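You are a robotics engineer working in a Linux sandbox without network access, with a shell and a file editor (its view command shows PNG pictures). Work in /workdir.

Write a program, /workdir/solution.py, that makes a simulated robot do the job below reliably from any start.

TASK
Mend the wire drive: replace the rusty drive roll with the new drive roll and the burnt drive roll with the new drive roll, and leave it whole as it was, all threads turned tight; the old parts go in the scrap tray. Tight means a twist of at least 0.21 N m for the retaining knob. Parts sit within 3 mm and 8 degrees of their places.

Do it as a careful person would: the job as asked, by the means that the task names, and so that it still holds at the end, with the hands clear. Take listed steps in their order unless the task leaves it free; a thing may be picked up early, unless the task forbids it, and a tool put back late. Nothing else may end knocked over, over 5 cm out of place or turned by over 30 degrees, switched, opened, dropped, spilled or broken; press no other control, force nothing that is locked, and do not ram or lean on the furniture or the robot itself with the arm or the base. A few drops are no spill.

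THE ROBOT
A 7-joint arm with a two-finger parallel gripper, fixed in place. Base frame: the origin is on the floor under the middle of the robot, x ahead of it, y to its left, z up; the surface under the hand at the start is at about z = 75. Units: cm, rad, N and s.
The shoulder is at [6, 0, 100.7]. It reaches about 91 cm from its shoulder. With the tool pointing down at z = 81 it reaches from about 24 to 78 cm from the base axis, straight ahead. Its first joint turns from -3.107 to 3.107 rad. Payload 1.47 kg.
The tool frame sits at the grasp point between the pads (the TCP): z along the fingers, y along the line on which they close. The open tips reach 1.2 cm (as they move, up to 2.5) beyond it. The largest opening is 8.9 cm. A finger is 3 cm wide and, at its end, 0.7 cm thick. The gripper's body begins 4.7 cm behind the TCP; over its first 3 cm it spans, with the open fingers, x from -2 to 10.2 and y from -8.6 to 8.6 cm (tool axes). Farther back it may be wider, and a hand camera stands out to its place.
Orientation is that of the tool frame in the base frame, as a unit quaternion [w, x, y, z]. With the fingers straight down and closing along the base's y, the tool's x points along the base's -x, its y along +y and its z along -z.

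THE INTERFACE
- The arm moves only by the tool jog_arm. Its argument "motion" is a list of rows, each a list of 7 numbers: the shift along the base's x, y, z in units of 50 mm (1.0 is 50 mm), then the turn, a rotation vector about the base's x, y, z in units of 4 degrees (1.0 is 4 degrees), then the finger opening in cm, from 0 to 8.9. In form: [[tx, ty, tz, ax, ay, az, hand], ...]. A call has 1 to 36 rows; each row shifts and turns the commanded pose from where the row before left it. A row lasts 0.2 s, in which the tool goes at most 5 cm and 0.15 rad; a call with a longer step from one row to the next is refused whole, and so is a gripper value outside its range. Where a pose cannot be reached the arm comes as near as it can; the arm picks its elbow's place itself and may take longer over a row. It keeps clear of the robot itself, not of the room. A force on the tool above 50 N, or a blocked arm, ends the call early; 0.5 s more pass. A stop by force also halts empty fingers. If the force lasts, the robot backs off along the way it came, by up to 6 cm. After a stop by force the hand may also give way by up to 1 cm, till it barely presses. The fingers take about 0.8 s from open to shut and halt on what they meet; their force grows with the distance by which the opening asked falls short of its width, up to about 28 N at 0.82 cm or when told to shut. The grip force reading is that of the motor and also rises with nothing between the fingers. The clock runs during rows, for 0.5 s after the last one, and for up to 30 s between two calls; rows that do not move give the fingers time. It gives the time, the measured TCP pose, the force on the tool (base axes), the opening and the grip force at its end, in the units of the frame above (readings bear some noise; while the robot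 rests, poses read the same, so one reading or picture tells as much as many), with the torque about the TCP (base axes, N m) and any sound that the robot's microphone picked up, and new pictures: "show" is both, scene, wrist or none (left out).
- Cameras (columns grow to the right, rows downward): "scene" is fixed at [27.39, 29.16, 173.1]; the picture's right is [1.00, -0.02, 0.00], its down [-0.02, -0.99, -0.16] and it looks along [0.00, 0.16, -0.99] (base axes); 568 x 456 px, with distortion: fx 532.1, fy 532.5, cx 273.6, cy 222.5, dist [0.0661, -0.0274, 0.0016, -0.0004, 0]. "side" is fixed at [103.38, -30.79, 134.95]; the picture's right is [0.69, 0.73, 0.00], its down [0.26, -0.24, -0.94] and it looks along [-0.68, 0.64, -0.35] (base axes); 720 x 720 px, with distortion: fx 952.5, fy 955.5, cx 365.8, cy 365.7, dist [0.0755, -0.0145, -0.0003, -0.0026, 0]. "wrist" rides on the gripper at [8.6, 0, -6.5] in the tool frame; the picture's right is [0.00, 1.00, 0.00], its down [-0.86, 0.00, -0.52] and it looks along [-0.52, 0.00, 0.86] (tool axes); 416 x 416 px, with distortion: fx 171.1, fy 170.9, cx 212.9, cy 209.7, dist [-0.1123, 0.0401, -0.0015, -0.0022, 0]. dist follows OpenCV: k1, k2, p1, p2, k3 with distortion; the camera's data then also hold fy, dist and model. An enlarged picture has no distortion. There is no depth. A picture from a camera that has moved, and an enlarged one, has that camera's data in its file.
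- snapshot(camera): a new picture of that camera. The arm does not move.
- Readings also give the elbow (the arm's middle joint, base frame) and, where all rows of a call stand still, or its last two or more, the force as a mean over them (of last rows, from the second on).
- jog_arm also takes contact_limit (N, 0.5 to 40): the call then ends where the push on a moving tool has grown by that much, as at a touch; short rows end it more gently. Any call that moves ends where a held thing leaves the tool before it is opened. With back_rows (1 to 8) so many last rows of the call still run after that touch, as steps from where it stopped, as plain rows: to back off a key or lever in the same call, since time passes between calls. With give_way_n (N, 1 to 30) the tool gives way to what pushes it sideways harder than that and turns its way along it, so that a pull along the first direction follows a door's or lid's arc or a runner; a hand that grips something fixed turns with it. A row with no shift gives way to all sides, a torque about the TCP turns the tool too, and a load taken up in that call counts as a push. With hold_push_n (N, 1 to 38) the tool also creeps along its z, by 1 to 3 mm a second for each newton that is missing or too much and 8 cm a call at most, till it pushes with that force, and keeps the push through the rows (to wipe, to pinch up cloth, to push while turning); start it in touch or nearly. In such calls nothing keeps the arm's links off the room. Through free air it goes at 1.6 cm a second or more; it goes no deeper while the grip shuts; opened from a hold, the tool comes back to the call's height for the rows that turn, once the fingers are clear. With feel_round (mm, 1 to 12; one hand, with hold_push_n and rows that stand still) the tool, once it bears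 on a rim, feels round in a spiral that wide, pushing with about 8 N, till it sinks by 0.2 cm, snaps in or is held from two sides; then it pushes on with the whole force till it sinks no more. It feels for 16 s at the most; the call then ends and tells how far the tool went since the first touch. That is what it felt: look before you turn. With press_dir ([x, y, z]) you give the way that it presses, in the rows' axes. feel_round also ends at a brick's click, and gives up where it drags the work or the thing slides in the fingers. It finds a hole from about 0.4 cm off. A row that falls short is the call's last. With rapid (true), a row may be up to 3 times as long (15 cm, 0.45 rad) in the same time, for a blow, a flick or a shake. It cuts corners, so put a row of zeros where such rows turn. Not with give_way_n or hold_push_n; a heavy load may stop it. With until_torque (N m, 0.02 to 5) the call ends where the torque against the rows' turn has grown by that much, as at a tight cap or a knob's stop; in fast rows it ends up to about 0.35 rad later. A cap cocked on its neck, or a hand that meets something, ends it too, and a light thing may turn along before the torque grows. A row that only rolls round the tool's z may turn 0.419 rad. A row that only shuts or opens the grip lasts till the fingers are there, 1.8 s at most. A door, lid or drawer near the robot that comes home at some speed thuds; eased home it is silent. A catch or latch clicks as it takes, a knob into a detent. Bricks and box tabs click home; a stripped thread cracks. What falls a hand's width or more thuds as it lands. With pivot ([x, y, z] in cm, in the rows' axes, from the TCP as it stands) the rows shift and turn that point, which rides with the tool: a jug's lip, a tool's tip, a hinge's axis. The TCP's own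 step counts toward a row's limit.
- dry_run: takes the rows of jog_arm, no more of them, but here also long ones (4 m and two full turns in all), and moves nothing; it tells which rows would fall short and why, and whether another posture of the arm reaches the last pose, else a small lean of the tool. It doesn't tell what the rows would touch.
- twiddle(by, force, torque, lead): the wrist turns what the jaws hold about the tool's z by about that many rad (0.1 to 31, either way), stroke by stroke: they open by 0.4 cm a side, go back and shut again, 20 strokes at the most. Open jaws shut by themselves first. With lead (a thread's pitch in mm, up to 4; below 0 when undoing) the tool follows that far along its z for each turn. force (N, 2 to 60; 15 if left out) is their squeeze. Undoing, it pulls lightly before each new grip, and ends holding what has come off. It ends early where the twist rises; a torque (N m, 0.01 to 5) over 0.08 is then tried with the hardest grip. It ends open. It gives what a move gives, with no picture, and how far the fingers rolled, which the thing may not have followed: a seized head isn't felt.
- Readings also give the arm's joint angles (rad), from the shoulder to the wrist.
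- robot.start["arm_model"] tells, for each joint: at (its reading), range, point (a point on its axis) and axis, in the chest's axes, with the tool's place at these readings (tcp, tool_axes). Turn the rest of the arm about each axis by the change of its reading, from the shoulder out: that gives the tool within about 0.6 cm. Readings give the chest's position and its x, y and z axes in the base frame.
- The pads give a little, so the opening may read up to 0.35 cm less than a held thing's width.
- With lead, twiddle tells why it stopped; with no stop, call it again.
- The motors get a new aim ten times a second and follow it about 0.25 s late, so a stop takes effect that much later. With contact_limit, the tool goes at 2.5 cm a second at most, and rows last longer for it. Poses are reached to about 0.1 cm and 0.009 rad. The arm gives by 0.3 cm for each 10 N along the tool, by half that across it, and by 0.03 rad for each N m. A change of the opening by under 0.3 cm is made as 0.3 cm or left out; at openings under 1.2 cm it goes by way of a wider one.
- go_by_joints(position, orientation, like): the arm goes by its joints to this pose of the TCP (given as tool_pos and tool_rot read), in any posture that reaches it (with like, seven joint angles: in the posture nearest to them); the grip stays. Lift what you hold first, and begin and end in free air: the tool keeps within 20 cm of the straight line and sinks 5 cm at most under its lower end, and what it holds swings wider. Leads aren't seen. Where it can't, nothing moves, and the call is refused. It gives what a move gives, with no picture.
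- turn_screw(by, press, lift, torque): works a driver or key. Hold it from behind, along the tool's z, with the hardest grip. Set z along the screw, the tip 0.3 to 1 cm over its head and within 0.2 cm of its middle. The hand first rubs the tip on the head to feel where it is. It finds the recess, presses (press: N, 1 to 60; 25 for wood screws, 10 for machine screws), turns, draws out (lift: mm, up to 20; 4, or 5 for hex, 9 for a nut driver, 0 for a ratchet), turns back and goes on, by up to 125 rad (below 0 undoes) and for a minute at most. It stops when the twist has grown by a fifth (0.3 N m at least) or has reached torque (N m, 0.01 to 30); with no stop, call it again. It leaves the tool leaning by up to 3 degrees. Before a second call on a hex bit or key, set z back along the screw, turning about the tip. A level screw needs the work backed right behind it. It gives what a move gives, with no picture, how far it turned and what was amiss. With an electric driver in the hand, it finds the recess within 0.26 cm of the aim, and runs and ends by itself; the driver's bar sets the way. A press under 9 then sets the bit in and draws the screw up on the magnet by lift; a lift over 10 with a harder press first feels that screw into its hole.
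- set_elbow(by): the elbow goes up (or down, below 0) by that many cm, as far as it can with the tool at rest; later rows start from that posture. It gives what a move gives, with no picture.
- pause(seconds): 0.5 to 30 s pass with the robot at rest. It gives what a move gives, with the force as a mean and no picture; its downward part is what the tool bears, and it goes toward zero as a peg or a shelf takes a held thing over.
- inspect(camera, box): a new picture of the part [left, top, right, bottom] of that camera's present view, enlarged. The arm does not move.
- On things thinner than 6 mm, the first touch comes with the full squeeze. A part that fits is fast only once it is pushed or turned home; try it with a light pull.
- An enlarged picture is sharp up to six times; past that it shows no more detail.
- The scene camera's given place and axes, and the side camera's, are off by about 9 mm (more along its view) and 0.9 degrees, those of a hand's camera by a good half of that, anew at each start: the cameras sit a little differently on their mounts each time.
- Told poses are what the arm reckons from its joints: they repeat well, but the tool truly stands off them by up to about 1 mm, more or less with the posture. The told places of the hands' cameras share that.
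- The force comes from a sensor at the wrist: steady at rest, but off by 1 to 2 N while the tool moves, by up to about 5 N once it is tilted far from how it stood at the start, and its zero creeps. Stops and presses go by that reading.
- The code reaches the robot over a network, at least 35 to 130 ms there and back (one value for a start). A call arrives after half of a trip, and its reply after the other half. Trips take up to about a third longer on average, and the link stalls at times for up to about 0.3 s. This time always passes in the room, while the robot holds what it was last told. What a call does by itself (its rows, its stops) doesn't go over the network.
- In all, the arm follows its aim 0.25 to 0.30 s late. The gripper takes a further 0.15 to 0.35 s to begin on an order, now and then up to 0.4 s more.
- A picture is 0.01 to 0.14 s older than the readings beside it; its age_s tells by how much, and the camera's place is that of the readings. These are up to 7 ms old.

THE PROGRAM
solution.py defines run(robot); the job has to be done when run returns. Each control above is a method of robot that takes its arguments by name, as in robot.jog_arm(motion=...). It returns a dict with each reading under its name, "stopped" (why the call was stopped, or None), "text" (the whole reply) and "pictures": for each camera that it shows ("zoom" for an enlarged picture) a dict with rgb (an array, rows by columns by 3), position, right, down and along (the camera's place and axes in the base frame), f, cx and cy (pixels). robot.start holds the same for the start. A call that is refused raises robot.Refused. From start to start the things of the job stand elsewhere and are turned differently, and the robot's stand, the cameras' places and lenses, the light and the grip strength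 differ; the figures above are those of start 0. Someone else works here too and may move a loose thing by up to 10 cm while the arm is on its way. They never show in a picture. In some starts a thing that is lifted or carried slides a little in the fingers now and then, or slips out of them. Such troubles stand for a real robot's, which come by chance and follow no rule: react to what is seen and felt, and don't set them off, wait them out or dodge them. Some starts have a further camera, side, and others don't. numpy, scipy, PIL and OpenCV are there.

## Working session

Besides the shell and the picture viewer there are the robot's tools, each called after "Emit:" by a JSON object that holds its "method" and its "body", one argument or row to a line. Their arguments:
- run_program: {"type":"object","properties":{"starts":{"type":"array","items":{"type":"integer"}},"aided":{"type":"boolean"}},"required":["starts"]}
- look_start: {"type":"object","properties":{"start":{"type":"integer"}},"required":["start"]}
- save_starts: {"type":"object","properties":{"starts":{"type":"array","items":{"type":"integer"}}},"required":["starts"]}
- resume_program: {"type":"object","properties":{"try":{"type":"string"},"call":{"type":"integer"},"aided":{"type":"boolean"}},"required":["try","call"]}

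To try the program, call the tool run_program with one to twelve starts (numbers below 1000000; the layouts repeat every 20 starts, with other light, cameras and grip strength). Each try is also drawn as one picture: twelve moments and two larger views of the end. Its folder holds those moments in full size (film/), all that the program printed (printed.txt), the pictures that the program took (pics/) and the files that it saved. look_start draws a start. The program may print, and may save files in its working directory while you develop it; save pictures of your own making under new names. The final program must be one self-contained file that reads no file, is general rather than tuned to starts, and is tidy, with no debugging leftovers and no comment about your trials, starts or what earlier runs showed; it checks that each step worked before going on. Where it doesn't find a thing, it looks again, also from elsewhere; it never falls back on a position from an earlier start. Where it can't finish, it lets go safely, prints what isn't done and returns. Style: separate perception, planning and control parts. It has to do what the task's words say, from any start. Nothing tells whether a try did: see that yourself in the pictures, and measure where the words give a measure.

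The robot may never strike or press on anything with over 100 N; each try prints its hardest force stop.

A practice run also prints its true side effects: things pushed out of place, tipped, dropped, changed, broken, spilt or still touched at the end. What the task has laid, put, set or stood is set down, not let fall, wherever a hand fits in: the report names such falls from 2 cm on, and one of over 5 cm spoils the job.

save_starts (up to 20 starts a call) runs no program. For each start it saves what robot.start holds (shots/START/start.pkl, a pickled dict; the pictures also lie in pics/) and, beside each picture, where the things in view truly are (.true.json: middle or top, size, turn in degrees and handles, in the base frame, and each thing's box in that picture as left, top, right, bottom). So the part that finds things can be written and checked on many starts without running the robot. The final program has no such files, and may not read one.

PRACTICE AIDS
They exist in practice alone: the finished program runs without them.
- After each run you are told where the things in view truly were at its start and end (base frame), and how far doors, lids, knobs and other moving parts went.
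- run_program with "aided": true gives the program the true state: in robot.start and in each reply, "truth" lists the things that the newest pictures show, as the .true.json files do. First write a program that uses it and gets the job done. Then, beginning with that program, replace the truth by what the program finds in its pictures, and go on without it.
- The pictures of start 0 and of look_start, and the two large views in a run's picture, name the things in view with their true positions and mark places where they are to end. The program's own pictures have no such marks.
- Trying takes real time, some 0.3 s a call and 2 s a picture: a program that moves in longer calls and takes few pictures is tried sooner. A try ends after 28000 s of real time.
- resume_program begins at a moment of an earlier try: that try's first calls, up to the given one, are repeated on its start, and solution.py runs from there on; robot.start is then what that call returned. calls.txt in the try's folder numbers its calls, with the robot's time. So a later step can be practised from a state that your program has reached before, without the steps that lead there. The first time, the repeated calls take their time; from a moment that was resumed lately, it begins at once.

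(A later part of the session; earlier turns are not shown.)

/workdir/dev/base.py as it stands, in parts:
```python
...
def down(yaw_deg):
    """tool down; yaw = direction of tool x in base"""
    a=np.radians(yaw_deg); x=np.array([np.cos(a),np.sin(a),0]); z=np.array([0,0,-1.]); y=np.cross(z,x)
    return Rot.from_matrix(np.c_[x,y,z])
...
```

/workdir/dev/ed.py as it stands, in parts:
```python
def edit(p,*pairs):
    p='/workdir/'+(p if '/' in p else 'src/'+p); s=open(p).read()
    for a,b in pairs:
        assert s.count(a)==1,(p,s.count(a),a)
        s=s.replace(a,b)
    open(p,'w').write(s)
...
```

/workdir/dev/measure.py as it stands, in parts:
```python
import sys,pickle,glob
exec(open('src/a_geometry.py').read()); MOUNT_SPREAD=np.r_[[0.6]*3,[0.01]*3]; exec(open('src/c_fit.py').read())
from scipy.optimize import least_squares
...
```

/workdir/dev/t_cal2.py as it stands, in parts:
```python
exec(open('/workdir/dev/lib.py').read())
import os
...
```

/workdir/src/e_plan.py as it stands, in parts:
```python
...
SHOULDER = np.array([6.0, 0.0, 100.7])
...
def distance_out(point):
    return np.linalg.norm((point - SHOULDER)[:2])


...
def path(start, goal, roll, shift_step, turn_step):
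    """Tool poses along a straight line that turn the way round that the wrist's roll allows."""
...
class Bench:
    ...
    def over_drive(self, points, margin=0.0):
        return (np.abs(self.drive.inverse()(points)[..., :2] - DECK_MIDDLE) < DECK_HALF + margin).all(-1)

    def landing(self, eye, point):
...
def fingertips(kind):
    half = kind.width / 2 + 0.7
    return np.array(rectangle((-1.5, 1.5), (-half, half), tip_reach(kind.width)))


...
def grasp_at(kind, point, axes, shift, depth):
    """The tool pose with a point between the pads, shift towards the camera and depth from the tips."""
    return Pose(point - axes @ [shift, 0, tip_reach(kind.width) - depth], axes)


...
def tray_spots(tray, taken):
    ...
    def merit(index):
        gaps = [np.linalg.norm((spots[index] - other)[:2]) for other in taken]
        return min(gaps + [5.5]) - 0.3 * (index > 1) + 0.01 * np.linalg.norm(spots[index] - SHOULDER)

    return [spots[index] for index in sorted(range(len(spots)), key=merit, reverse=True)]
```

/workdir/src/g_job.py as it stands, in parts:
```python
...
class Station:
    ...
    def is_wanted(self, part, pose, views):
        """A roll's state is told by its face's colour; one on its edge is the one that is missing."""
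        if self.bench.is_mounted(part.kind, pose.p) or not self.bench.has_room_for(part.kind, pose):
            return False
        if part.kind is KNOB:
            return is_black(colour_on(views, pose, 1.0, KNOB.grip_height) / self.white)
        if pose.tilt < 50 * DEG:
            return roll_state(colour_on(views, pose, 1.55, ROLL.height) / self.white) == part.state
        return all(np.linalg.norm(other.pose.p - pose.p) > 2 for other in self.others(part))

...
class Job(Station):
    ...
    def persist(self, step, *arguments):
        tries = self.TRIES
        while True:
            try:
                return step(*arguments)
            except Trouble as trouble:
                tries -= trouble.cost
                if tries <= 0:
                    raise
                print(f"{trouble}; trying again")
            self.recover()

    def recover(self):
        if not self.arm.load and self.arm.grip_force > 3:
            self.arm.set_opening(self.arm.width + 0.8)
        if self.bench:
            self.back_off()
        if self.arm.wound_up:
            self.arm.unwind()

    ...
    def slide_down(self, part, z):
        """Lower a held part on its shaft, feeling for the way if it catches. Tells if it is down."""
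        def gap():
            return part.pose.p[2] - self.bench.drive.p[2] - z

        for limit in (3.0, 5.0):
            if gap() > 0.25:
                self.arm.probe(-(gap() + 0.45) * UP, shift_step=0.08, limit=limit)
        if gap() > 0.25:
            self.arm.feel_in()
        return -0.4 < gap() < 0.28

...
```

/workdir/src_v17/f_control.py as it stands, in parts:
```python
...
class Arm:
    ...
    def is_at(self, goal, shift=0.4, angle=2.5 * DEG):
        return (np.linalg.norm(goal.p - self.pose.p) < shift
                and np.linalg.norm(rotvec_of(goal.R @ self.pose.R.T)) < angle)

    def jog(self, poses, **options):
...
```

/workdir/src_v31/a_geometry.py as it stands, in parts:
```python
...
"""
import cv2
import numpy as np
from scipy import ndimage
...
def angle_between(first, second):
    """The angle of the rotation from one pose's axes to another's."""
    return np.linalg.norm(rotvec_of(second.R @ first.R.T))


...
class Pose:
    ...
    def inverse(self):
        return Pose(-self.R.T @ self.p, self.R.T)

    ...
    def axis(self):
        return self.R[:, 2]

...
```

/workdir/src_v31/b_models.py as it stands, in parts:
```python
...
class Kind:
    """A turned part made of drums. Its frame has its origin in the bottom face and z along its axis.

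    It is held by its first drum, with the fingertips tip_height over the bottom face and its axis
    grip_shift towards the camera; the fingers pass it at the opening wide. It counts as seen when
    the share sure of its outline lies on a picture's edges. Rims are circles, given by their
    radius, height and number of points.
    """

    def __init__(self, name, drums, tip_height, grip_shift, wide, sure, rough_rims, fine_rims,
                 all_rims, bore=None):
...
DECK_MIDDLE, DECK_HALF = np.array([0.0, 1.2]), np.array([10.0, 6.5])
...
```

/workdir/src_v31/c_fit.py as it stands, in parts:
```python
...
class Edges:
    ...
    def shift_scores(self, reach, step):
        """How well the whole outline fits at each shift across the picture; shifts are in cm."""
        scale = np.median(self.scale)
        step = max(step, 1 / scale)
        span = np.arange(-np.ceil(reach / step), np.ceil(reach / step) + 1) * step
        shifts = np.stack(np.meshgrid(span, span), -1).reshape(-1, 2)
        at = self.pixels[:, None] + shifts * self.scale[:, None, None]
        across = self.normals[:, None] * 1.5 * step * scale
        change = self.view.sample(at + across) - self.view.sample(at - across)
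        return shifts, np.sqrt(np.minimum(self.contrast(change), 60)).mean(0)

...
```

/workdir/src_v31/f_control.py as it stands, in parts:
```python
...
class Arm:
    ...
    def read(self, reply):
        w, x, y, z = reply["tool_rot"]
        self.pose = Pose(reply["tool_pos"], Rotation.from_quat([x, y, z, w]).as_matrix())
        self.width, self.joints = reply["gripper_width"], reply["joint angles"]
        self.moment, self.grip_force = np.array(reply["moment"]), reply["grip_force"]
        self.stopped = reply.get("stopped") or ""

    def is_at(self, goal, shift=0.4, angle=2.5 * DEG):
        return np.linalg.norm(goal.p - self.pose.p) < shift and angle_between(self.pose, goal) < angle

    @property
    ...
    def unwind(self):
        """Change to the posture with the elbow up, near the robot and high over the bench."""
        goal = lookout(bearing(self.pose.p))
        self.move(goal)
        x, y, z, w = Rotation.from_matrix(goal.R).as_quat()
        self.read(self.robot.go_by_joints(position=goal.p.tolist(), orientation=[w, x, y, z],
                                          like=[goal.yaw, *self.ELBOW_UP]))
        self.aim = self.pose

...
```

```bash
cd /workdir && cat > /tmp/e.py <<'EOF'
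import sys; sys.path.insert(0,'/workdir/dev')
from ed import *
edit('a_geometry.py',('''import cv2
''','''from contextlib import suppress

import cv2
'''))
edit('b_models.py',
('''    """A turned part made of drums. Its frame has its origin in the bottom face and z along its axis.
''','''    """A turned part made of drums, with its origin in the bottom face and z along its axis.
'''))
edit('c_fit.py',
('''        scale = np.median(self.scale)
        step = max(step, 1 / scale)
        span = np.arange(-np.ceil(reach / step), np.ceil(reach / step) + 1) * step
        shifts = np.stack(np.meshgrid(span, span), -1).reshape(-1, 2)
''','''        scale = np.median(self.scale) if len(self.points) else np.inf
        step = max(step, 1 / scale)
        span = np.arange(-np.ceil(reach / step), np.ceil(reach / step) + 1) * step
        shifts = np.stack(np.meshgrid(span, span), -1).reshape(-1, 2)
        if len(self.points) == 0:
            return shifts, np.zeros(len(shifts))
'''))
edit('e_plan.py',
('''        return (np.abs(self.drive.inverse()(points)[..., :2] - DECK_MIDDLE) < DECK_HALF + margin).all(-1)
''','''        off_middle = np.abs(self.drive.inverse()(points)[..., :2] - DECK_MIDDLE)
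        return (off_middle < DECK_HALF + margin).all(-1)
'''),
('''    """The tool pose with a point between the pads, shift towards the camera and depth from the tips."""
''','''    """The tool pose that has a point shift towards the camera and depth behind the fingertips."""
'''),
('''        return min(gaps + [5.5]) - 0.3 * (index > 1) + 0.01 * np.linalg.norm(spots[index] - SHOULDER)
''','''        return min(gaps + [5.5]) - 0.3 * (index > 1) + 0.01 * distance_out(spots[index])
'''))
edit('f_control.py',
('''        return np.linalg.norm(goal.p - self.pose.p) < shift and angle_between(self.pose, goal) < angle
''','''        return (np.linalg.norm(goal.p - self.pose.p) < shift
                and angle_between(self.pose, goal) < angle)
'''),
('''        self.read(self.robot.go_by_joints(position=goal.p.tolist(), orientation=[w, x, y, z],
                                          like=[goal.yaw, *self.ELBOW_UP]))
''','''        with suppress(self.robot.Refused):
            self.read(self.robot.go_by_joints(position=goal.p.tolist(), orientation=[w, x, y, z],
                                              like=[goal.yaw, *self.ELBOW_UP]))
'''))
edit('g_job.py',
('''        """A roll's state is told by its face's colour; one on its edge is the one that is missing."""
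''','''        """A roll's state shows in its face's colour; one on its edge is the one that is missing."""
'''),
('''        """Lower a held part on its shaft, feeling for the way if it catches. Tells if it is down."""
''','''        """Lower a held part on its shaft, by feel if it catches. Tells whether it is down."""
'''),
('''            try:
                return step(*arguments)
''','''            try:
                if tries < self.TRIES:
                    self.recover()
                return step(*arguments)
'''),
('''                print(f"{trouble}; trying again")
            self.recover()
''','''                print(f"{trouble}; trying again")
'''))
EOF
python3 /tmp/e.py && ./build.sh && awk 'length>100{print FILENAME":"FNR": "length": "$0}' src/*.py; sed -n '/def persist/,/def run/p' src/g_job.py
```

```text
2114 solution.py
    def persist(self, step, *arguments):
        tries = self.TRIES
        while True:
            try:
                if tries < self.TRIES:
                    self.recover()
                return step(*arguments)
            except Trouble as trouble:
                tries -= trouble.cost
                if tries <= 0:
                    raise
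                print(f"{trouble}; trying again")

    def recover(self):
        if not self.arm.load and self.arm.grip_force > 3:
            self.arm.set_opening(self.arm.width + 0.8)
        if self.bench:
            self.back_off()
        if self.arm.wound_up:
            self.arm.unwind()

    def run(self):
```

Emit:
{"method": "run_program", "body": {
  "starts": [67,51,53,54,55,56,57,58,61,59,66,72]
}}

```text
start 67: the program ran to its end; ended at 1225 s after 319 calls; force stops 0; side effects: none; picture: runs/033_start67/film.png
truly, at the start (base frame, cm): new drive roll middle [14.5, 37.0, 75.3], turned -66.0 degrees; new drive roll middle [17.5, 54.9, 75.7], turned 91.0 degrees; retaining knob middle [27.3, 47.3, 83.6], turned 0.0 degrees; retaining knob middle [35.7, 47.3, 83.6], turned 0.0 degrees; rusty drive roll middle [27.3, 47.3, 81.5], turned 0.0 degrees; burnt drive roll middle [35.7, 47.3, 81.5], turned 0.0 degrees; scrap tray top [49.1, 51.0, 75.4], turned 0.0 degrees; red valve knob middle [5.2, 43.0, 75.9], turned 0.0 degrees; red float middle [8.3, 48.5, 75.9], turned 0.0 degrees; hose tail middle [4.3, 53.0, 77.5], turned 0.0 degrees; tube cover middle [7.5, 59.0, 80.1], turned 0.0 degrees; flow meter block middle [-10.0, 48.0, 78.3], turned 0.0 degrees; flow tube middle [1.0, 59.8, 79.2], turned 0.0 degrees; pressure gauge middle [-10.0, 59.5, 77.5], turned 0.0 degrees; wire drive middle [31.5, 51.5, 79.8], turned 0.0 degrees; sintered filter middle [-16.2, 57.0, 75.9], turned 0.0 degrees
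truly, at the end (base frame, cm): new drive roll middle [35.7, 47.3, 81.5], turned -60.0 degrees; new drive roll middle [27.3, 47.3, 81.5], turned 60.0 degrees; retaining knob middle [27.3, 47.3, 83.6], turned 33.0 degrees; retaining knob middle [35.7, 47.3, 83.6], turned -13.0 degrees; rusty drive roll middle [49.1, 54.0, 76.1], turned 70.0 degrees; burnt drive roll middle [48.9, 48.4, 76.1], turned -60.0 degrees; scrap tray top [49.1, 51.0, 75.4], turned 0.0 degrees; wire drive middle [31.5, 51.5, 79.8], turned 0.0 degrees; scrap tray middle [49.1, 51.0, 76.2], turned 0.0 degrees; red float middle [8.3, 48.5, 75.9], turned 0.0 degrees; red valve knob middle [5.2, 43.0, 75.9], turned 0.0 degrees; tube cover middle [7.5, 59.0, 80.1], turned 0.0 degrees; hose tail middle [4.3, 53.0, 77.5], turned 0.0 degrees; wire drive leaflet middle [33.5, 74.2, 87.3], turned 0.0 degrees; bracket top middle [64.2, 39.5, 76.3], turned 90.0 degrees; bracket web middle [64.2, 54.0, 78.1], turned 90.0 degrees
 clock 1225.3

start 51: the program ran to its end; ended at 1286 s after 336 calls; force stops 0; side effects: none; picture: runs/033_start51/film.png
truly, at the start (base frame, cm): new drive roll middle [4.3, 63.1, 75.7], turned 58.0 degrees; new drive roll middle [12.5, 60.7, 75.7], turned 10.0 degrees; retaining knob middle [22.3, 57.3, 83.6], turned 0.0 degrees; retaining knob middle [30.7, 57.3, 83.6], turned 0.0 degrees; rusty drive roll middle [22.3, 57.3, 81.5], turned 0.0 degrees; burnt drive roll middle [30.7, 57.3, 81.5], turned 0.0 degrees; scrap tray top [44.1, 61.0, 75.4], turned 0.0 degrees; bracket top middle [59.2, 49.5, 76.3], turned 90.0 degrees; scrap tray middle [44.1, 61.0, 76.2], turned 0.0 degrees; wire drive middle [26.5, 61.5, 79.8], turned 0.0 degrees
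truly, at the end (base frame, cm): new drive roll middle [22.3, 57.3, 81.5], turned -176.0 degrees; new drive roll middle [30.7, 57.3, 81.5], turned -60.0 degrees; retaining knob middle [22.3, 57.3, 83.6], turned -10.0 degrees; retaining knob middle [30.7, 57.3, 83.6], turned 21.0 degrees; rusty drive roll middle [44.0, 63.9, 76.1], turned -69.0 degrees; burnt drive roll middle [44.0, 58.6, 76.1], turned -20.0 degrees; scrap tray top [44.1, 61.0, 75.4], turned 0.0 degrees; wire drive middle [26.5, 61.5, 79.8], turned 0.0 degrees; scrap tray middle [44.1, 61.0, 76.2], turned 0.0 degrees; red float middle [3.3, 58.5, 75.9], turned 0.0 degrees; red valve knob middle [0.2, 53.0, 75.9], turned 0.0 degrees; tube cover middle [2.5, 69.0, 80.1], turned 0.0 degrees; hose tail middle [-0.7, 63.0, 77.5], turned 0.0 degrees; wire drive leaflet middle [28.5, 84.2, 87.3], turned 0.0 degrees; bracket top middle [59.2, 49.5, 76.3], turned 90.0 degrees; bracket web middle [59.2, 64.0, 78.1], turned 90.0 degrees
the burnt drive roll slipped out of the fingers; trying again
 clock 1285.8

start 53: the program ran to its end; ended at 1284 s after 343 calls; force stops 0; side effects: none; picture: runs/033_start53/film.png
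truly, at the start (base frame, cm): new drive roll middle [5.0, 47.7, 75.4], turned 82.0 degrees; new drive roll middle [11.1, 66.2, 75.7], turned 30.0 degrees; retaining knob middle [22.3, 57.3, 83.6], turned 0.0 degrees; retaining knob middle [30.7, 57.3, 83.6], turned 0.0 degrees; rusty drive roll middle [22.3, 57.3, 81.5], turned 0.0 degrees; burnt drive roll middle [30.7, 57.3, 81.5], turned 0.0 degrees; scrap tray top [44.1, 61.0, 75.4], turned 0.0 degrees
truly, at the end (base frame, cm): new drive roll middle [22.3, 57.3, 81.5], turned 120.0 degrees; new drive roll middle [30.7, 57.3, 81.5], turned -60.0 degrees; retaining knob middle [22.3, 57.3, 83.6], turned -33.0 degrees; retaining knob middle [30.7, 57.3, 83.6], turned -14.0 degrees; rusty drive roll middle [43.9, 63.8, 76.1], turned -70.0 degrees; burnt drive roll middle [43.9, 58.3, 76.1], turned -60.0 degrees; scrap tray top [44.1, 61.0, 75.4], turned 0.0 degrees; wire drive middle [26.5, 61.5, 79.8], turned 0.0 degrees; scrap tray middle [44.1, 61.0, 76.2], turned 0.0 degrees; red float middle [3.3, 58.5, 75.9], turned 0.0 degrees; red valve knob middle [0.2, 53.0, 75.9], turned 0.0 degrees; tube cover middle [2.5, 69.0, 80.1], turned 0.0 degrees; hose tail middle [-0.7, 63.0, 77.5], turned 0.0 degrees; wire drive leaflet middle [28.5, 84.2, 87.3], turned 0.0 degrees; bracket top middle [59.2, 49.5, 76.3], turned 90.0 degrees; bracket web middle [59.2, 64.0, 78.1], turned 90.0 degrees
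the new drive roll needs a new grip; trying again
 clock 1284.4

start 54: the program ran to its end; ended at 1316 s after 346 calls; force stops 0; side effects: none; picture: runs/033_start54/film.png
truly, at the start (base frame, cm): new drive roll middle [17.3, 52.0, 75.7], turned -84.0 degrees; new drive roll middle [14.4, 65.0, 75.7], turned -129.0 degrees; retaining knob middle [27.3, 52.3, 83.6], turned 0.0 degrees; retaining knob middle [35.7, 52.3, 83.6], turned 0.0 degrees; rusty drive roll middle [27.3, 52.3, 81.5], turned 0.0 degrees; burnt drive roll middle [35.7, 52.3, 81.5], turned 0.0 degrees; scrap tray top [49.1, 56.0, 75.4], turned 0.0 degrees; wire drive middle [31.5, 56.5, 79.8], turned 0.0 degrees; scrap tray middle [49.1, 56.0, 76.2], turned 0.0 degrees; bracket top middle [64.2, 44.5, 76.3], turned 90.0 degrees
truly, at the end (base frame, cm): new drive roll middle [35.7, 52.3, 81.5], turned 60.0 degrees; new drive roll middle [27.3, 52.3, 81.5], turned -180.0 degrees; retaining knob middle [27.3, 52.3, 83.6], turned 28.0 degrees; retaining knob middle [35.7, 52.3, 83.6], turned 33.0 degrees; rusty drive roll middle [49.4, 58.8, 76.1], turned 60.0 degrees; burnt drive roll middle [48.9, 53.2, 76.1], turned -60.0 degrees; scrap tray top [49.1, 56.0, 75.4], turned 0.0 degrees; wire drive middle [31.5, 56.5, 79.8], turned 0.0 degrees; scrap tray middle [49.1, 56.0, 76.2], turned 0.0 degrees; red float middle [8.3, 53.5, 75.9], turned 0.0 degrees; red valve knob middle [5.2, 48.0, 75.9], turned 0.0 degrees; tube cover middle [7.5, 64.0, 80.1], turned 0.0 degrees; hose tail middle [4.3, 58.0, 77.5], turned 0.0 degrees; wire drive leaflet middle [33.5, 79.2, 87.3], turned 0.0 degrees; bracket top middle [64.2, 44.5, 76.3], turned 90.0 degrees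; bracket web middle [64.2, 59.0, 78.1], turned 90.0 degrees
the new drive roll needs a new grip; trying again
 clock 1315.6

start 55: the program ran to its end; ended at 1235 s after 313 calls; force stops 0; side effects: none; picture: runs/033_start55/film.png
truly, at the start (base frame, cm): new drive roll middle [8.5, 46.9, 75.2], turned 139.0 degrees; new drive roll middle [0.9, 64.8, 75.7], turned 151.0 degrees; retaining knob middle [12.3, 57.3, 83.6], turned 0.0 degrees; retaining knob middle [20.7, 57.3, 83.6], turned 0.0 degrees; rusty drive roll middle [12.3, 57.3, 81.5], turned 0.0 degrees; burnt drive roll middle [20.7, 57.3, 81.5], turned 0.0 degrees; scrap tray top [34.1, 61.0, 75.4], turned 0.0 degrees; wire drive middle [16.5, 61.5, 79.8], turned 0.0 degrees; scrap tray middle [34.1, 61.0, 76.2], turned 0.0 degrees; bracket top middle [49.2, 49.5, 76.3], turned 90.0 degrees
truly, at the end (base frame, cm): new drive roll middle [20.7, 57.3, 81.5], turned 120.0 degrees; new drive roll middle [12.3, 57.3, 81.5], turned 60.0 degrees; retaining knob middle [12.3, 57.3, 83.6], turned -165.0 degrees; retaining knob middle [20.7, 57.3, 83.6], turned -13.0 degrees; rusty drive roll middle [34.0, 64.0, 76.1], turned -70.0 degrees; burnt drive roll middle [33.9, 58.0, 76.1], turned -60.0 degrees; scrap tray top [34.1, 61.0, 75.4], turned 0.0 degrees; wire drive middle [16.5, 61.5, 79.8], turned 0.0 degrees; scrap tray middle [34.1, 61.0, 76.2], turned 0.0 degrees; red float middle [-6.7, 58.5, 75.9], turned 0.0 degrees; red valve knob middle [-9.8, 53.0, 75.9], turned 0.0 degrees; tube cover middle [-7.5, 69.0, 80.1], turned 0.0 degrees; hose tail middle [-10.7, 63.0, 77.5], turned 0.0 degrees; wire drive leaflet middle [18.5, 84.2, 87.3], turned 0.0 degrees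; bracket top middle [49.2, 49.5, 76.3], turned 90.0 degrees; bracket web middle [49.2, 64.0, 78.1], turned 90.0 degrees
 clock 1234.9

start 56: the program ran to its end; ended at 1237 s after 325 calls; force stops 0; side effects: none; picture: runs/033_start56/film.png
truly, at the start (base frame, cm): new drive roll middle [12.4, 47.4, 75.6], turned 92.0 degrees; new drive roll middle [37.8, 37.8, 75.4], turned 68.0 degrees; retaining knob middle [27.3, 47.3, 83.6], turned 0.0 degrees; retaining knob middle [35.7, 47.3, 83.6], turned 0.0 degrees; rusty drive roll middle [27.3, 47.3, 81.5], turned 0.0 degrees; burnt drive roll middle [35.7, 47.3, 81.5], turned 0.0 degrees; scrap tray top [49.1, 51.0, 75.4], turned 0.0 degrees; wire drive middle [31.5, 51.5, 79.8], turned 0.0 degrees; scrap tray middle [49.1, 51.0, 76.2], turned 0.0 degrees; bracket top middle [64.2, 39.5, 76.3], turned 90.0 degrees
truly, at the end (base frame, cm): new drive roll middle [27.3, 47.3, 81.5], turned 180.0 degrees; new drive roll middle [35.7, 47.3, 81.5], turned 60.0 degrees; retaining knob middle [27.3, 47.3, 83.6], turned -8.0 degrees; retaining knob middle [35.7, 47.3, 83.6], turned -11.0 degrees; rusty drive roll middle [49.1, 54.1, 76.1], turned -70.0 degrees; burnt drive roll middle [48.8, 48.2, 76.1], turned -60.0 degrees; scrap tray top [49.1, 51.0, 75.4], turned 0.0 degrees; wire drive middle [31.5, 51.5, 79.8], turned 0.0 degrees; scrap tray middle [49.1, 51.0, 76.2], turned 0.0 degrees; red float middle [8.3, 48.5, 75.9], turned 0.0 degrees; red valve knob middle [5.2, 43.0, 75.9], turned 0.0 degrees; tube cover middle [7.5, 59.0, 80.1], turned 0.0 degrees; hose tail middle [4.3, 53.0, 77.5], turned 0.0 degrees; wire drive leaflet middle [33.5, 74.2, 87.3], turned 0.0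 degrees; bracket top middle [64.2, 39.5, 76.3], turned 90.0 degrees; bracket web middle [64.2, 54.0, 78.1], turned 90.0 degrees
 clock 1237.3

start 57: the program ran to its end; ended at 1199 s after 324 calls; force stops 0; side effects: none; picture: runs/033_start57/film.png
truly, at the start (base frame, cm): new drive roll middle [16.4, 42.9, 75.5], turned 88.0 degrees; new drive roll middle [15.9, 55.6, 75.7], turned -165.0 degrees; retaining knob middle [27.3, 52.3, 83.6], turned 0.0 degrees; retaining knob middle [35.7, 52.3, 83.6], turned 0.0 degrees; rusty drive roll middle [27.3, 52.3, 81.5], turned 0.0 degrees; burnt drive roll middle [35.7, 52.3, 81.5], turned 0.0 degrees; scrap tray top [49.1, 56.0, 75.4], turned 0.0 degrees; wire drive middle [31.5, 56.5, 79.8], turned 0.0 degrees; scrap tray middle [49.1, 56.0, 76.2], turned 0.0 degrees; red float middle [8.3, 53.5, 75.9], turned 0.0 degrees; red valve knob middle [5.2, 48.0, 75.9], turned 0.0 degrees; tube cover middle [7.5, 64.0, 80.1], turned 0.0 degrees; hose tail middle [4.3, 58.0, 77.5], turned 0.0 degrees; wire drive leaflet middle [33.5, 79.2, 87.3], turned 0.0 degrees
truly, at the end (base frame, cm): new drive roll middle [35.7, 52.3, 81.5], turned 120.0 degrees; new drive roll middle [27.3, 52.3, 81.5], turned 120.0 degrees; retaining knob middle [27.3, 52.3, 83.6], turned 31.0 degrees; retaining knob middle [35.7, 52.3, 83.6], turned 29.0 degrees; rusty drive roll middle [49.0, 59.0, 76.1], turned 60.0 degrees; burnt drive roll middle [48.8, 53.2, 76.1], turned -60.0 degrees; scrap tray top [49.1, 56.0, 75.4], turned 0.0 degrees; wire drive middle [31.5, 56.5, 79.8], turned 0.0 degrees; scrap tray middle [49.1, 56.0, 76.2], turned 0.0 degrees; red float middle [8.3, 53.5, 75.9], turned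 0.0 degrees; red valve knob middle [5.2, 48.0, 75.9], turned 0.0 degrees; tube cover middle [7.5, 64.0, 80.1], turned 0.0 degrees; hose tail middle [4.3, 58.0, 77.5], turned 0.0 degrees; wire drive leaflet middle [33.5, 79.2, 87.3], turned 0.0 degrees; bracket top middle [64.2, 44.5, 76.3], turned 90.0 degrees; bracket web middle [64.2, 59.0, 78.1], turned 90.0 degrees
 clock 1199.0

start 58: the program ran to its end; ended at 1214 s after 315 calls; force stops 0; side effects: none; picture: runs/033_start58/film.png
truly, at the start (base frame, cm): new drive roll middle [21.4, 41.8, 75.2], turned -165.0 degrees; new drive roll middle [14.4, 46.2, 75.7], turned -84.0 degrees; retaining knob middle [27.3, 52.3, 83.6], turned 0.0 degrees; retaining knob middle [35.7, 52.3, 83.6], turned 0.0 degrees; rusty drive roll middle [27.3, 52.3, 81.5], turned 0.0 degrees; burnt drive roll middle [35.7, 52.3, 81.5], turned 0.0 degrees; scrap tray top [49.1, 56.0, 75.4], turned 0.0 degrees; red valve knob middle [5.2, 48.0, 75.9], turned 0.0 degrees; flow meter block middle [-10.0, 53.0, 78.3], turned 0.0 degrees; red float middle [8.3, 53.5, 75.9], turned 0.0 degrees; hose tail middle [4.3, 58.0, 77.5], turned 0.0 degrees; tube cover middle [7.5, 64.0, 80.1], turned 0.0 degrees; flow tube middle [1.0, 64.8, 79.2], turned 0.0 degrees; pressure gauge middle [-10.0, 64.5, 77.5], turned 0.0 degrees; sintered filter middle [-16.2, 62.0, 75.9], turned 0.0 degrees
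truly, at the end (base frame, cm): new drive roll middle [35.7, 52.3, 81.5], turned 180.0 degrees; new drive roll middle [27.3, 52.3, 81.5], turned 0.0 degrees; retaining knob middle [27.3, 52.3, 83.6], turned 26.0 degrees; retaining knob middle [35.7, 52.3, 83.6], turned 26.0 degrees; rusty drive roll middle [49.2, 59.1, 76.1], turned 70.0 degrees; burnt drive roll middle [48.8, 53.3, 76.1], turned -60.0 degrees; scrap tray top [49.1, 56.0, 75.4], turned 0.0 degrees; wire drive middle [31.5, 56.5, 79.8], turned 0.0 degrees; scrap tray middle [49.1, 56.0, 76.2], turned 0.0 degrees; red float middle [8.3, 53.5, 75.9], turned 0.0 degrees; red valve knob middle [5.2, 48.0, 75.9], turned 0.0 degrees; tube cover middle [7.5, 64.0, 80.1], turned 0.0 degrees; hose tail middle [4.3, 58.0, 77.5], turned 0.0 degrees; wire drive leaflet middle [33.5, 79.2, 87.3], turned 0.0 degrees; bracket top middle [64.2, 44.5, 76.3], turned 90.0 degrees; bracket web middle [64.2, 59.0, 78.1], turned 90.0 degrees
 clock 1213.6

start 61: the program ran to its end; ended at 1266 s after 322 calls; force stops 0; side effects: none; picture: runs/033_start61/film.png
truly, at the start (base frame, cm): new drive roll middle [3.8, 67.9, 75.7], turned 73.0 degrees; new drive roll middle [6.1, 57.8, 75.6], turned -159.0 degrees; retaining knob middle [22.3, 62.3, 83.6], turned 0.0 degrees; retaining knob middle [30.7, 62.3, 83.6], turned 0.0 degrees; rusty drive roll middle [22.3, 62.3, 81.5], turned 0.0 degrees; burnt drive roll middle [30.7, 62.3, 81.5], turned 0.0 degrees; scrap tray top [44.1, 66.0, 75.4], turned 0.0 degrees; flow meter block middle [-15.0, 63.0, 78.3], turned 0.0 degrees; red valve knob middle [0.2, 58.0, 75.9], turned 0.0 degrees; pressure gauge middle [-15.0, 74.5, 77.5],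 turned 0.0 degrees; sintered filter middle [-21.2, 72.0, 75.9], turned 0.0 degrees; flow tube middle [-26.0, 74.8, 79.2], turned 0.0 degrees; hose tail middle [-0.7, 68.0, 77.5], turned 0.0 degrees; red float middle [3.3, 63.5, 75.9], turned 0.0 degrees; flow tube middle [-4.0, 74.8, 79.2], turned 0.0 degrees; tube cover middle [2.5, 74.0, 80.1], turned 0.0 degrees
truly, at the end (base frame, cm): new drive roll middle [30.7, 62.3, 81.5], turned 180.0 degrees; new drive roll middle [22.3, 62.3, 81.5], turned 120.0 degrees; retaining knob middle [22.3, 62.3, 83.6], turned -37.0 degrees; retaining knob middle [30.7, 62.3, 83.6], turned -8.0 degrees; rusty drive roll middle [43.8, 68.7, 76.1], turned -80.0 degrees; burnt drive roll middle [44.0, 63.4, 76.1], turned -60.0 degrees; scrap tray top [44.1, 66.0, 75.4], turned 0.0 degrees; wire drive middle [26.5, 66.5, 79.8], turned 0.0 degrees; scrap tray middle [44.1, 66.0, 76.2], turned 0.0 degrees; red float middle [3.3, 63.5, 75.9], turned 0.0 degrees; red valve knob middle [0.2, 58.0, 75.9], turned 0.0 degrees; tube cover middle [2.5, 74.0, 80.1], turned 0.0 degrees; hose tail middle [-0.7, 68.0, 77.5], turned 0.0 degrees; wire drive leaflet middle [28.8, 89.4, 87.3], turned 1.0 degrees; bracket top middle [59.2, 54.5, 76.3], turned 90.0 degrees; bracket web middle [59.2, 69.0, 78.1], turned 90.0 degrees
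 clock 1265.9

start 59: the program ran to its end; ended at 1244 s after 321 calls; force stops 0; side effects: none; picture: runs/033_start59/film.png
truly, at the start (base frame, cm): new drive roll middle [11.3, 60.5, 75.7], turned 10.0 degrees; new drive roll middle [12.4, 70.5, 75.7], turned -75.0 degrees; retaining knob middle [22.3, 62.3, 83.6], turned 0.0 degrees; retaining knob middle [30.7, 62.3, 83.6], turned 0.0 degrees; rusty drive roll middle [22.3, 62.3, 81.5], turned 0.0 degrees; burnt drive roll middle [30.7, 62.3, 81.5], turned 0.0 degrees; scrap tray top [44.1, 66.0, 75.4], turned 0.0 degrees; red valve knob middle [0.2, 58.0, 75.9], turned 0.0 degrees; red float middle [3.3, 63.5, 75.9], turned 0.0 degrees; hose tail middle [-0.7, 68.0, 77.5], turned 0.0 degrees; flow meter block middle [-15.0, 63.0, 78.3], turned 0.0 degrees; tube cover middle [2.5, 74.0, 80.1], turned 0.0 degrees; flow tube middle [-4.0, 74.8, 79.2], turned 0.0 degrees; pressure gauge middle [-15.0, 74.5, 77.5], turned 0.0 degrees; sintered filter middle [-21.2, 72.0, 75.9], turned 0.0 degrees; wire drive middle [26.5, 66.5, 79.8], turned 0.0 degrees
truly, at the end (base frame, cm): new drive roll middle [30.7, 62.3, 81.5], turned -60.0 degrees; new drive roll middle [22.3, 62.3, 81.5], turned -120.0 degrees; retaining knob middle [22.3, 62.3, 83.6], turned -28.0 degrees; retaining knob middle [30.7, 62.3, 83.6], turned -11.0 degrees; rusty drive roll middle [43.9, 69.0, 76.1], turned -80.0 degrees; burnt drive roll middle [44.1, 63.3, 76.1], turned -90.0 degrees; scrap tray top [44.1, 66.0, 75.4], turned 0.0 degrees; wire drive middle [26.5, 66.5, 79.8], turned 0.0 degrees; scrap tray middle [44.1, 66.0, 76.2], turned 0.0 degrees; red float middle [3.3, 63.5, 75.9], turned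 0.0 degrees; red valve knob middle [0.2, 58.0, 75.9], turned 0.0 degrees; tube cover middle [2.5, 74.0, 80.1], turned 0.0 degrees; hose tail middle [-0.7, 68.0, 77.5], turned 0.0 degrees; wire drive leaflet middle [28.5, 89.2, 87.3], turned 0.0 degrees; bracket top middle [59.2, 54.5, 76.3], turned 90.0 degrees; bracket web middle [59.2, 69.0, 78.1], turned 90.0 degrees
 clock 1244.3

start 66: the program ran to its end; ended at 1303 s after 374 calls; force stops 0; side effects: none; picture: runs/033_start66/film.png
truly, at the start (base frame, cm): new drive roll middle [28.1, 29.1, 75.7], turned -46.0 degrees; new drive roll middle [32.0, 35.6, 75.5], turned 38.0 degrees; retaining knob middle [38.6, 21.2, 83.6], turned -45.0 degrees; retaining knob middle [44.5, 15.3, 83.6], turned -45.0 degrees; rusty drive roll middle [38.6, 21.2, 81.5], turned -45.0 degrees; burnt drive roll middle [44.5, 15.3, 81.5], turned -45.0 degrees; scrap tray top [56.6, 8.4, 75.4], turned -45.0 degrees; wire drive middle [44.5, 21.2, 79.8], turned -45.0 degrees; wire drive leaflet middle [62.0, 35.8, 87.3], turned -45.0 degrees; tube cover middle [32.9, 43.5, 80.1], turned -45.0 degrees; red float middle [26.0, 35.5, 75.9], turned -45.0 degrees; scrap tray middle [56.6, 8.4, 76.2], turned -45.0 degrees; hose tail middle [26.4, 41.5, 77.5], turned -45.0 degrees; red valve knob middle [19.9, 33.8, 75.9], turned -45.0 degrees; flow tube middle [28.9, 48.6, 79.2], turned -45.0 degrees
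truly, at the end (base frame, cm): new drive roll middle [38.6, 21.2, 81.5], turned 75.0 degrees; new drive roll middle [44.6, 15.3, 81.5], turned -45.0 degrees; retaining knob middle [38.6, 21.2, 83.6], turned 168.0 degrees; retaining knob middle [44.5, 15.3, 83.6], turned -15.0 degrees; rusty drive roll middle [58.8, 10.4, 76.1], turned 20.0 degrees; burnt drive roll middle [54.8, 6.5, 76.1], turned -110.0 degrees; scrap tray top [56.6, 8.4, 75.4], turned -45.0 degrees; wire drive middle [44.5, 21.2, 79.8], turned -45.0 degrees; scrap tray middle [56.6, 8.4, 76.2], turned -45.0 degrees; red float middle [26.0, 35.5, 75.9], turned -45.0 degrees; red valve knob middle [19.9, 33.8, 75.9], turned -45.0 degrees; tube cover middle [32.9, 43.5, 80.1], turned -45.0 degrees; hose tail middle [26.4, 41.5, 77.5], turned -45.0 degrees; wire drive leaflet middle [62.0, 35.8, 87.3], turned -45.0 degrees; bracket top middle [59.2, -10.4, 76.3], turned 45.0 degrees; bracket web middle [69.4, -0.1, 78.1], turned 45.0 degrees
the fingers met something beside the drive roll; trying again
the new drive roll needs a new grip; trying again
 clock 1303.0

start 72: the program ran to its end; ended at 1305 s after 364 calls; force stops 0; side effects: none; picture: runs/033_start72/film.png
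truly, at the start (base frame, cm): new drive roll middle [25.7, 31.3, 75.5], turned -52.0 degrees; new drive roll middle [35.9, 37.8, 75.7], turned -119.0 degrees; retaining knob middle [42.1, 24.7, 83.6], turned -45.0 degrees; retaining knob middle [48.1, 18.8, 83.6], turned -45.0 degrees; rusty drive roll middle [42.1, 24.7, 81.5], turned -45.0 degrees; burnt drive roll middle [48.1, 18.8, 81.5], turned -45.0 degrees; scrap tray top [60.2, 11.9, 75.4], turned -45.0 degrees; wire drive middle [48.1, 24.7, 79.8], turned -45.0 degrees; scrap tray middle [60.2, 11.9, 76.2], turned -45.0 degrees; red float middle [29.6, 39.0, 75.9], turned -45.0 degrees; red valve knob middle [23.5, 37.3, 75.9], turned -45.0 degrees
truly, at the end (base frame, cm): new drive roll middle [48.1, 18.8, 81.5], turned -165.0 degrees; new drive roll middle [42.1, 24.8, 81.5], turned -45.0 degrees; retaining knob middle [42.1, 24.7, 83.6], turned -9.0 degrees; retaining knob middle [48.1, 18.8, 83.6], turned -10.0 degrees; rusty drive roll middle [62.5, 13.9, 76.1], turned 20.0 degrees; burnt drive roll middle [58.3, 9.8, 76.1], turned -100.0 degrees; scrap tray top [60.2, 11.9, 75.4], turned -45.0 degrees; wire drive middle [48.1, 24.7, 79.8], turned -45.0 degrees; scrap tray middle [60.2, 11.9, 76.2], turned -45.0 degrees; red float middle [29.6, 39.0, 75.9], turned -45.0 degrees; red valve knob middle [23.5, 37.3, 75.9], turned -45.0 degrees; tube cover middle [36.4, 47.0, 80.1], turned -45.0 degrees; hose tail middle [29.9, 45.0, 77.5], turned -45.0 degrees; wire drive leaflet middle [65.5, 39.1, 87.3], turned -46.0 degrees; bracket top middle [62.7, -6.9, 76.3], turned 45.0 degrees; bracket web middle [73.0, 3.4, 78.1], turned 45.0 degrees
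the new drive roll needs a new grip; trying again
the fingers met something beside the drive roll; trying again
 clock 1304.5
```

```bash
cd /workdir; cp -r src src_v33; for s in 66 72; do echo "== $s"; grep -v "      text" runs/033_start$s/log.txt | grep -B22 -A22 "met something" | grep -v "spot_rounds\|fit_part v.* 0\.[0-3]" | cut -c1-200; done; echo == 51;  grep -v "      text" runs/033_start51/log.txt | awk '/line_up new/{f=1} f' | head -30 | cut -c1-200
```

```text
== 66
 903.7 > mount_roll new drive roll 4.2
 903.7 > find new drive roll
 909.2    arm [27.92 32.13 89.31 y45.2 t0.1] w 4.67 g 0.0 F [-0.1, -1.0, -0.1] Mz 0.0 j 0.43 0.53 0.08 
 909.2    fit_standing v75 [32.24 35.33 74.81 y37.7 t26.1] 0.90 0.1s
 909.2    roll_state v75 new[1.01 1.01 0.99] 0.0s
 909.2 > pick new drive roll
 911.1    arm [27.68 31.31 93.46 y45.2 t0.1] w 4.67 g 0.2 F [0.3, -0.9, 0.2] Mz 0.0 j 0.44 0.5 0.04 
 912.8    arm [30.58 28.47 93.49 y45.2 t0.1] w 4.67 g 0.1 F [0.1, -1.0, 0.2] Mz 0.01 j 0.4 0.43 -0.05 
 914.8    arm [24.91 34.09 93.44 y45.2 t0.1] w 4.67 g 0.1 F [0.2, -1.5, 0.1] Mz 0.0 j 0.47 0.56 0.14 
 916.7    arm [25.29 28.83 93.45 y45.2 t0.1] w 4.67 g 0.0 F [0.1, -0.9, 0.0] Mz 0.0 j 0.48 0.47 0.01 
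 918.5    arm [30.26 33.78 93.47 y45.2 t0.1] w 4.67 g 0.1 F [0.1, -1.3, -0.1] Mz 0.0 j 0.41 0.52 0.09 
 918.5    raised_points v80 2396 2.7s
 918.5    plan_grasp v80 [31.18 36.41 77.83 y101.6 t17.6] held [-0.75 0.00 3.30 y62.3 t12.0] room 0.89 0.6s
 922.6    arm [30.26 33.78 93.47 y45.2 t0.1] w 4.67 g 0.2 F [0.2, -1.3, 0.0] Mz 0.01 j 0.41 0.52 0.09 
 925.8    arm [27.86 37.75 89.22 y101.2 t17.7] w 4.67 g 0.0 F [0.0, -1.3, 0.1] Mz 0.09 j 0.53 0.65 -0.34 
 932.4    arm [30.07 36.96 81.71 y101.2 t17.7] w 4.67 g 0.0 F [-0.4, -1.4, 0.1] Mz 0.11 j 0.52 0.59 -0.17 
 935.3    arm [30.64 36.75 79.45 y101.2 t17.7] w 4.67 g 0.0 F [-0.2, -1.2, 0.2] Mz 0.09 j 0.53 0.55 -0.11 
 938.0    arm [30.99 36.52 78.20 y101.2 t17.7] w 4.67 g 0.0 F [-0.3, -1.6, 0.5] Mz 0.1 j 0.54 0.53 -0.07 stopped in row 11: the force on the tool changed by as much as was asked; the commanded pose no
the fingers met something beside the drive roll; trying again
 939.8    arm [30.24 36.79 80.54 y101.2 t17.7] w 4.67 g 0.0 F [0.0, -1.6, -0.3] Mz 0.1 j 0.52 0.57 -0.13 
 943.0    arm [27.82 37.82 89.14 y101.2 t17.7] w 4.67 g 0.0 F [-0.2, -1.5, 0.2] Mz 0.09 j 0.53 0.65 -0.33 
 943.0 > mount_roll new drive roll 4.2
 946.2    arm [40.21 16.68 90.68 y45.5 t0.2] w 4.67 g 0.0 F [0.0, -1.8, 0.0] Mz 0.01 j 0.24 0.21 -0.39 
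 946.2    fit_drive v82 [41.55 18.18 80.70 y-44.9 t0.2] 0.99 0.1s
 946.2 > find new drive roll
 949.3    arm [28.75 31.69 89.20 y45.0 t0.3] w 4.67 g 0.1 F [0.0, -1.8, -0.1] Mz 0.0 j 0.43 0.51 0.07 
 949.3    fit_standing v85 [32.23 35.31 74.82 y-22.2 t26.2] 0.83 1.1s
 949.3    roll_state v85 new[1.01 1.01 0.99] 0.0s
 949.3 > pick new drive roll
 952.3    arm [27.82 31.26 93.39 y45.0 t0.2] w 4.67 g 0.0 F [0.1, -1.1, -0.2] Mz 0.0 j 0.45 0.49 0.04 
 954.0    arm [30.65 28.40 93.40 y45.0 t0.3] w 4.67 g 0.0 F [0.1, -1.2, 0.2] Mz 0.0 j 0.41 0.42 -0.05 
 956.0    arm [24.90 34.12 93.41 y45.0 t0.3] w 4.67 g 0.1 F [0.2, -1.6, -0.1] Mz 0.0 j 0.48 0.55 0.14 
 957.9    arm [25.29 28.81 93.44 y45.0 t0.2] w 4.67 g 0.0 F [-0.1, -1.3, -0.4] Mz 0.0 j 0.49 0.46 0.01 
 959.7    arm [30.30 33.74 93.39 y45.0 t0.0] w 4.67 g 0.0 F [0.1, -1.4, -0.1] Mz 0.0 j 0.43 0.5 0.09 
 959.7    raised_points v90 2444 2.8s
 959.7    plan_grasp v90 [31.49 35.99 77.82 y-49.5 t3.1] held [0.88 -0.00 3.03 y-27.8 t24.0] room 0.32 0.6s
== 72
 964.5 > mount_roll new drive roll 4.2
 964.5 > find new drive roll
 970.8    arm [22.18 27.64 89.27 y45.2 t0.3] w 4.68 g 0.1 F [-0.8, -0.1, -0.4] Mz 0.01 j 0.49 0.55 0.01 
 970.8    fit_standing v80 [25.57 31.27 74.75 y8.4 t18.3] 0.91 0.1s
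 970.8    roll_state v80 new[1.01 1.01 0.99] 0.0s
 970.8 > pick new drive roll
 972.7    arm [21.49 26.93 93.43 y45.3 t0.1] w 4.68 g 0.1 F [-0.6, 0.2, -0.4] Mz 0.01 j 0.51 0.49 -0.0 
 974.4    arm [24.28 24.07 93.40 y45.3 t0.2] w 4.68 g 0.1 F [-0.7, 0.7, -0.6] Mz 0.01 j 0.47 0.41 -0.1 
 976.5    arm [18.64 29.74 93.39 y45.3 t0.1] w 4.68 g 0.1 F [-0.8, 0.0, -0.8] Mz 0.0 j 0.55 0.57 0.09 
 978.4    arm [19.01 24.48 93.34 y45.3 t0.2] w 4.68 g 0.1 F [-1.2, 0.0, -0.4] Mz 0.0 j 0.57 0.46 -0.01 
 980.3    arm [24.02 29.38 93.37 y44.8 t0.2] w 4.68 g 0.0 F [-0.7, -0.1, -0.6] Mz 0.0 j 0.47 0.51 0.02 
 980.3    raised_points v85 940 2.6s
 980.3    plan_grasp v85 [26.63 30.45 77.60 y160.0 t18.3] held [0.40 0.00 3.13 y151.6 t0.0] room 0.96 0.2s
 984.1    arm [24.02 29.37 93.37 y44.8 t0.2] w 4.68 g 0.0 F [-0.7, -0.1, -0.6] Mz 0.0 j 0.47 0.51 0.02 
 989.1    arm [29.37 27.76 89.07 y160.0 t18.5] w 4.68 g 0.1 F [-1.2, -0.3, -0.9] Mz -0.06 j 0.74 -0.04 -2.34 
 995.9    arm [27.43 29.43 81.22 y160.0 t18.5] w 4.68 g 0.0 F [-1.3, -0.1, -0.5] Mz -0.05 j 0.81 0.01 -2.44 
 998.8    arm [26.86 30.05 79.18 y160.0 t18.5] w 4.68 g 0.1 F [-1.1, 0.0, -0.8] Mz -0.04 j 0.82 0.03 -2.48 
1001.7    arm [26.61 30.33 77.94 y160.0 t18.5] w 4.68 g 0.0 F [-1.3, -0.7, -0.2] Mz -0.06 j 0.83 0.04 -2.5 stopped in row 12: the force on the tool changed by as much as was asked; the commanded pose 
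the fingers met something beside the drive roll; trying again
1003.5    arm [27.13 29.75 80.28 y160.0 t18.5] w 4.68 g 0.1 F [-0.7, -0.7, -0.9] Mz -0.05 j 0.81 0.02 -2.46 
1006.7    arm [29.23 27.65 89.21 y160.0 t18.3] w 4.68 g 0.0 F [-1.3, 0.3, -0.7] Mz -0.05 j 0.73 -0.02 -2.35 
1006.7 > mount_roll new drive roll 4.2
1011.5    arm [43.68 20.26 90.63 y45.0 t0.1] w 4.68 g 0.1 F [-0.6, 0.0, -0.6] Mz 0.01 j 0.42 0.07 -0.3 
1011.5    fit_drive v87 [45.05 21.70 80.66 y-45.0 t0.1] 0.99 0.1s
1011.5 > find new drive roll
1015.0    arm [22.07 27.67 89.22 y45.0 t0.1] w 4.68 g 0.1 F [-0.5, 0.3, -0.6] Mz 0.0 j 0.68 0.36 0.1 
1015.0    fit_standing v90 [25.57 31.29 74.80 y8.4 t18.4] 0.95 0.0s
1015.0    roll_state v90 new[1.01 1.   0.99] 0.0s
1015.0 > pick new drive roll
1017.0    arm [21.46 26.88 93.46 y45.0 t0.1] w 4.68 g 0.1 F [-0.7, 0.2, -0.5] Mz -0.01 j 0.71 0.31 0.1 
1018.7    arm [24.33 24.09 93.43 y45.0 t0.1] w 4.68 g 0.1 F [-1.0, 0.1, -0.5] Mz 0.0 j 0.66 0.24 0.01 
1020.8    arm [18.63 29.67 93.48 y45.0 t0.1] w 4.68 g 0.1 F [-0.7, 0.4, -0.6] Mz 0.01 j 0.74 0.39 0.2 
1022.7    arm [19.01 24.40 93.48 y44.9 t0.1] w 4.68 g 0.1 F [-1.0, 0.3, -0.3] Mz 0.0 j 0.75 0.3 0.1 
1024.6    arm [23.96 29.32 93.45 y45.0 t0.1] w 4.68 g 0.1 F [-0.8, 0.2, -0.5] Mz 0.0 j 0.67 0.33 0.11 
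1024.6    raised_points v95 1047 2.5s
1024.6    plan_grasp v95 [26.58 30.37 77.64 y145.0 t18.4] held [0.40 0.00 3.13 y136.6 t0.0] room 3.00 0.1s
== 51
 381.2 > line_up new drive roll -4.2 0.0 3.2
 383.1    arm [4.05 63.65 80.26 y-45.0 t0.0] w 4.0 g 19.3 F [0.4, 0.1, -0.9] Mz 0.0 j 1.54 0.08 2.42 
 386.2    arm [4.08 63.63 89.27 y-45.0 t0.0] w 4.0 g 18.3 F [0.0, 0.3, -0.8] Mz 0.01 j 1.54 0.08 2.42 
 387.6    arm [4.11 63.53 89.33 y-45.0 t0.0] w 4.0 g 18.6 F [0.3, 0.6, -0.8] Mz 0.01 j 1.54 0.08 2.42 
 392.3    arm [22.09 57.08 89.27 y76.6 t0.2] w 4.0 g 18.7 F [0.3, 0.2, -0.5] Mz 0.0 j 0.97 0.4 0.1 
 393.8    arm [22.12 56.99 89.34 y76.6 t0.2] w 4.0 g 18.4 F [0.1, 0.5, -0.3] Mz -0.01 j 0.97 0.4 0.1 
 396.5    arm [22.16 57.02 87.27 y76.6 t0.4] w 4.0 g 18.3 F [0.5, 0.3, -0.8] Mz 0.0 j 0.97 0.4 0.1 
 396.5    fit_drive v37 [26.56 57.32 80.75 y-0.2 t0.1] 1.00 0.1s
 396.5    fit_held v38 [0.52 -0.01 2.78 y-43.1 t0.1] 0.94 0.1s
 398.7    arm [22.24 56.84 86.79 y76.6 t0.4] w 4.0 g 18.3 F [0.7, 0.1, -0.8] Mz 0.0 j 0.96 0.4 0.1 
 398.7    fit_drive v39 [26.51 57.32 80.76 y-0.2 t0.1] 1.00 0.1s
 398.7    fit_held v40 [0.52 -0.06 2.80 y-43.1 t0.1] 0.92 0.1s
 400.7    arm [22.24 56.84 86.79 y76.6 t0.4] w 4.0 g 18.6 F [0.8, 0.1, -0.8] Mz 0.0 j 0.96 0.4 0.1 
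 400.7    fit_drive v41 [26.51 57.32 80.76 y-0.2 t0.1] 1.00 0.1s
 407.7    arm [22.28 56.84 84.54 y76.6 t0.4] w 3.96 g 18.3 F [0.4, 0.4, -1.2] Mz 0.0 j 0.97 0.39 0.11 stopped in row 31: the force on the tool changed by as much as was asked; the commanded pose now l
 411.7    arm [22.27 56.83 83.60 y76.6 t0.3] w 3.96 g 18.2 F [0.1, -0.4, 0.5] Mz 0.0 j 0.98 0.38 0.12 stopped in row 17: the force on the tool changed by as much as was asked; the commanded pose now l
 413.2    arm [22.27 56.84 83.60 y76.6 t0.3] w 4.48 g 0.1 F [0.2, 0.0, 0.3] Mz 0.01 j 0.98 0.38 0.12 
 415.0    arm [22.20 56.88 86.13 y76.6 t0.2] w 4.48 g 0.0 F [0.3, 0.2, 0.2] Mz 0.0 j 0.97 0.39 0.11 
 417.1    arm [22.23 56.85 89.23 y76.6 t0.3] w 4.48 g 0.1 F [0.7, 0.5, 0.4] Mz -0.01 j 0.96 0.41 0.09 
 418.8    arm [26.50 55.36 90.74 y89.7 t0.4] w 4.48 g 0.1 F [0.4, 0.0, 0.2] Mz 0.0 j 0.86 0.44 -0.21 
 418.8    fit_drive v42 [26.53 57.34 80.74 y-0.2 t0.1] 1.00 0.1s
 418.8    fit_part v43 [22.35 57.34 80.76 y4.0 t0.0] 0.98 0.0s
 418.8    fit_part v43 [22.31 57.36 80.84 y3.7 t1.8] 0.75 0.0s
 418.8    fit_part v43 [22.07 57.28 82.11 y-8.6 t10.2] 0.17 0.0s
 418.8 > mount_knob retaining knob -4.2
 418.8    fit_drive v44 [26.53 57.34 80.73 y-0.1 t0.1] 1.00 0.1s
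 418.8    fit_part v45 [22.33 57.35 82.13 y-0.1 t0.2] 0.10 0.0s
 418.8    fit_part v45 [22.34 57.35 82.53 y-0.1 t0.3] 0.20 0.0s
 418.8    fit_part v45 [22.34 57.35 82.79 y-0.1 t0.3] 0.12 0.0s
 418.8    fit_part v45 [22.34 57.35 82.94 y-0.1 t0.4] 0.15 0.0s
```

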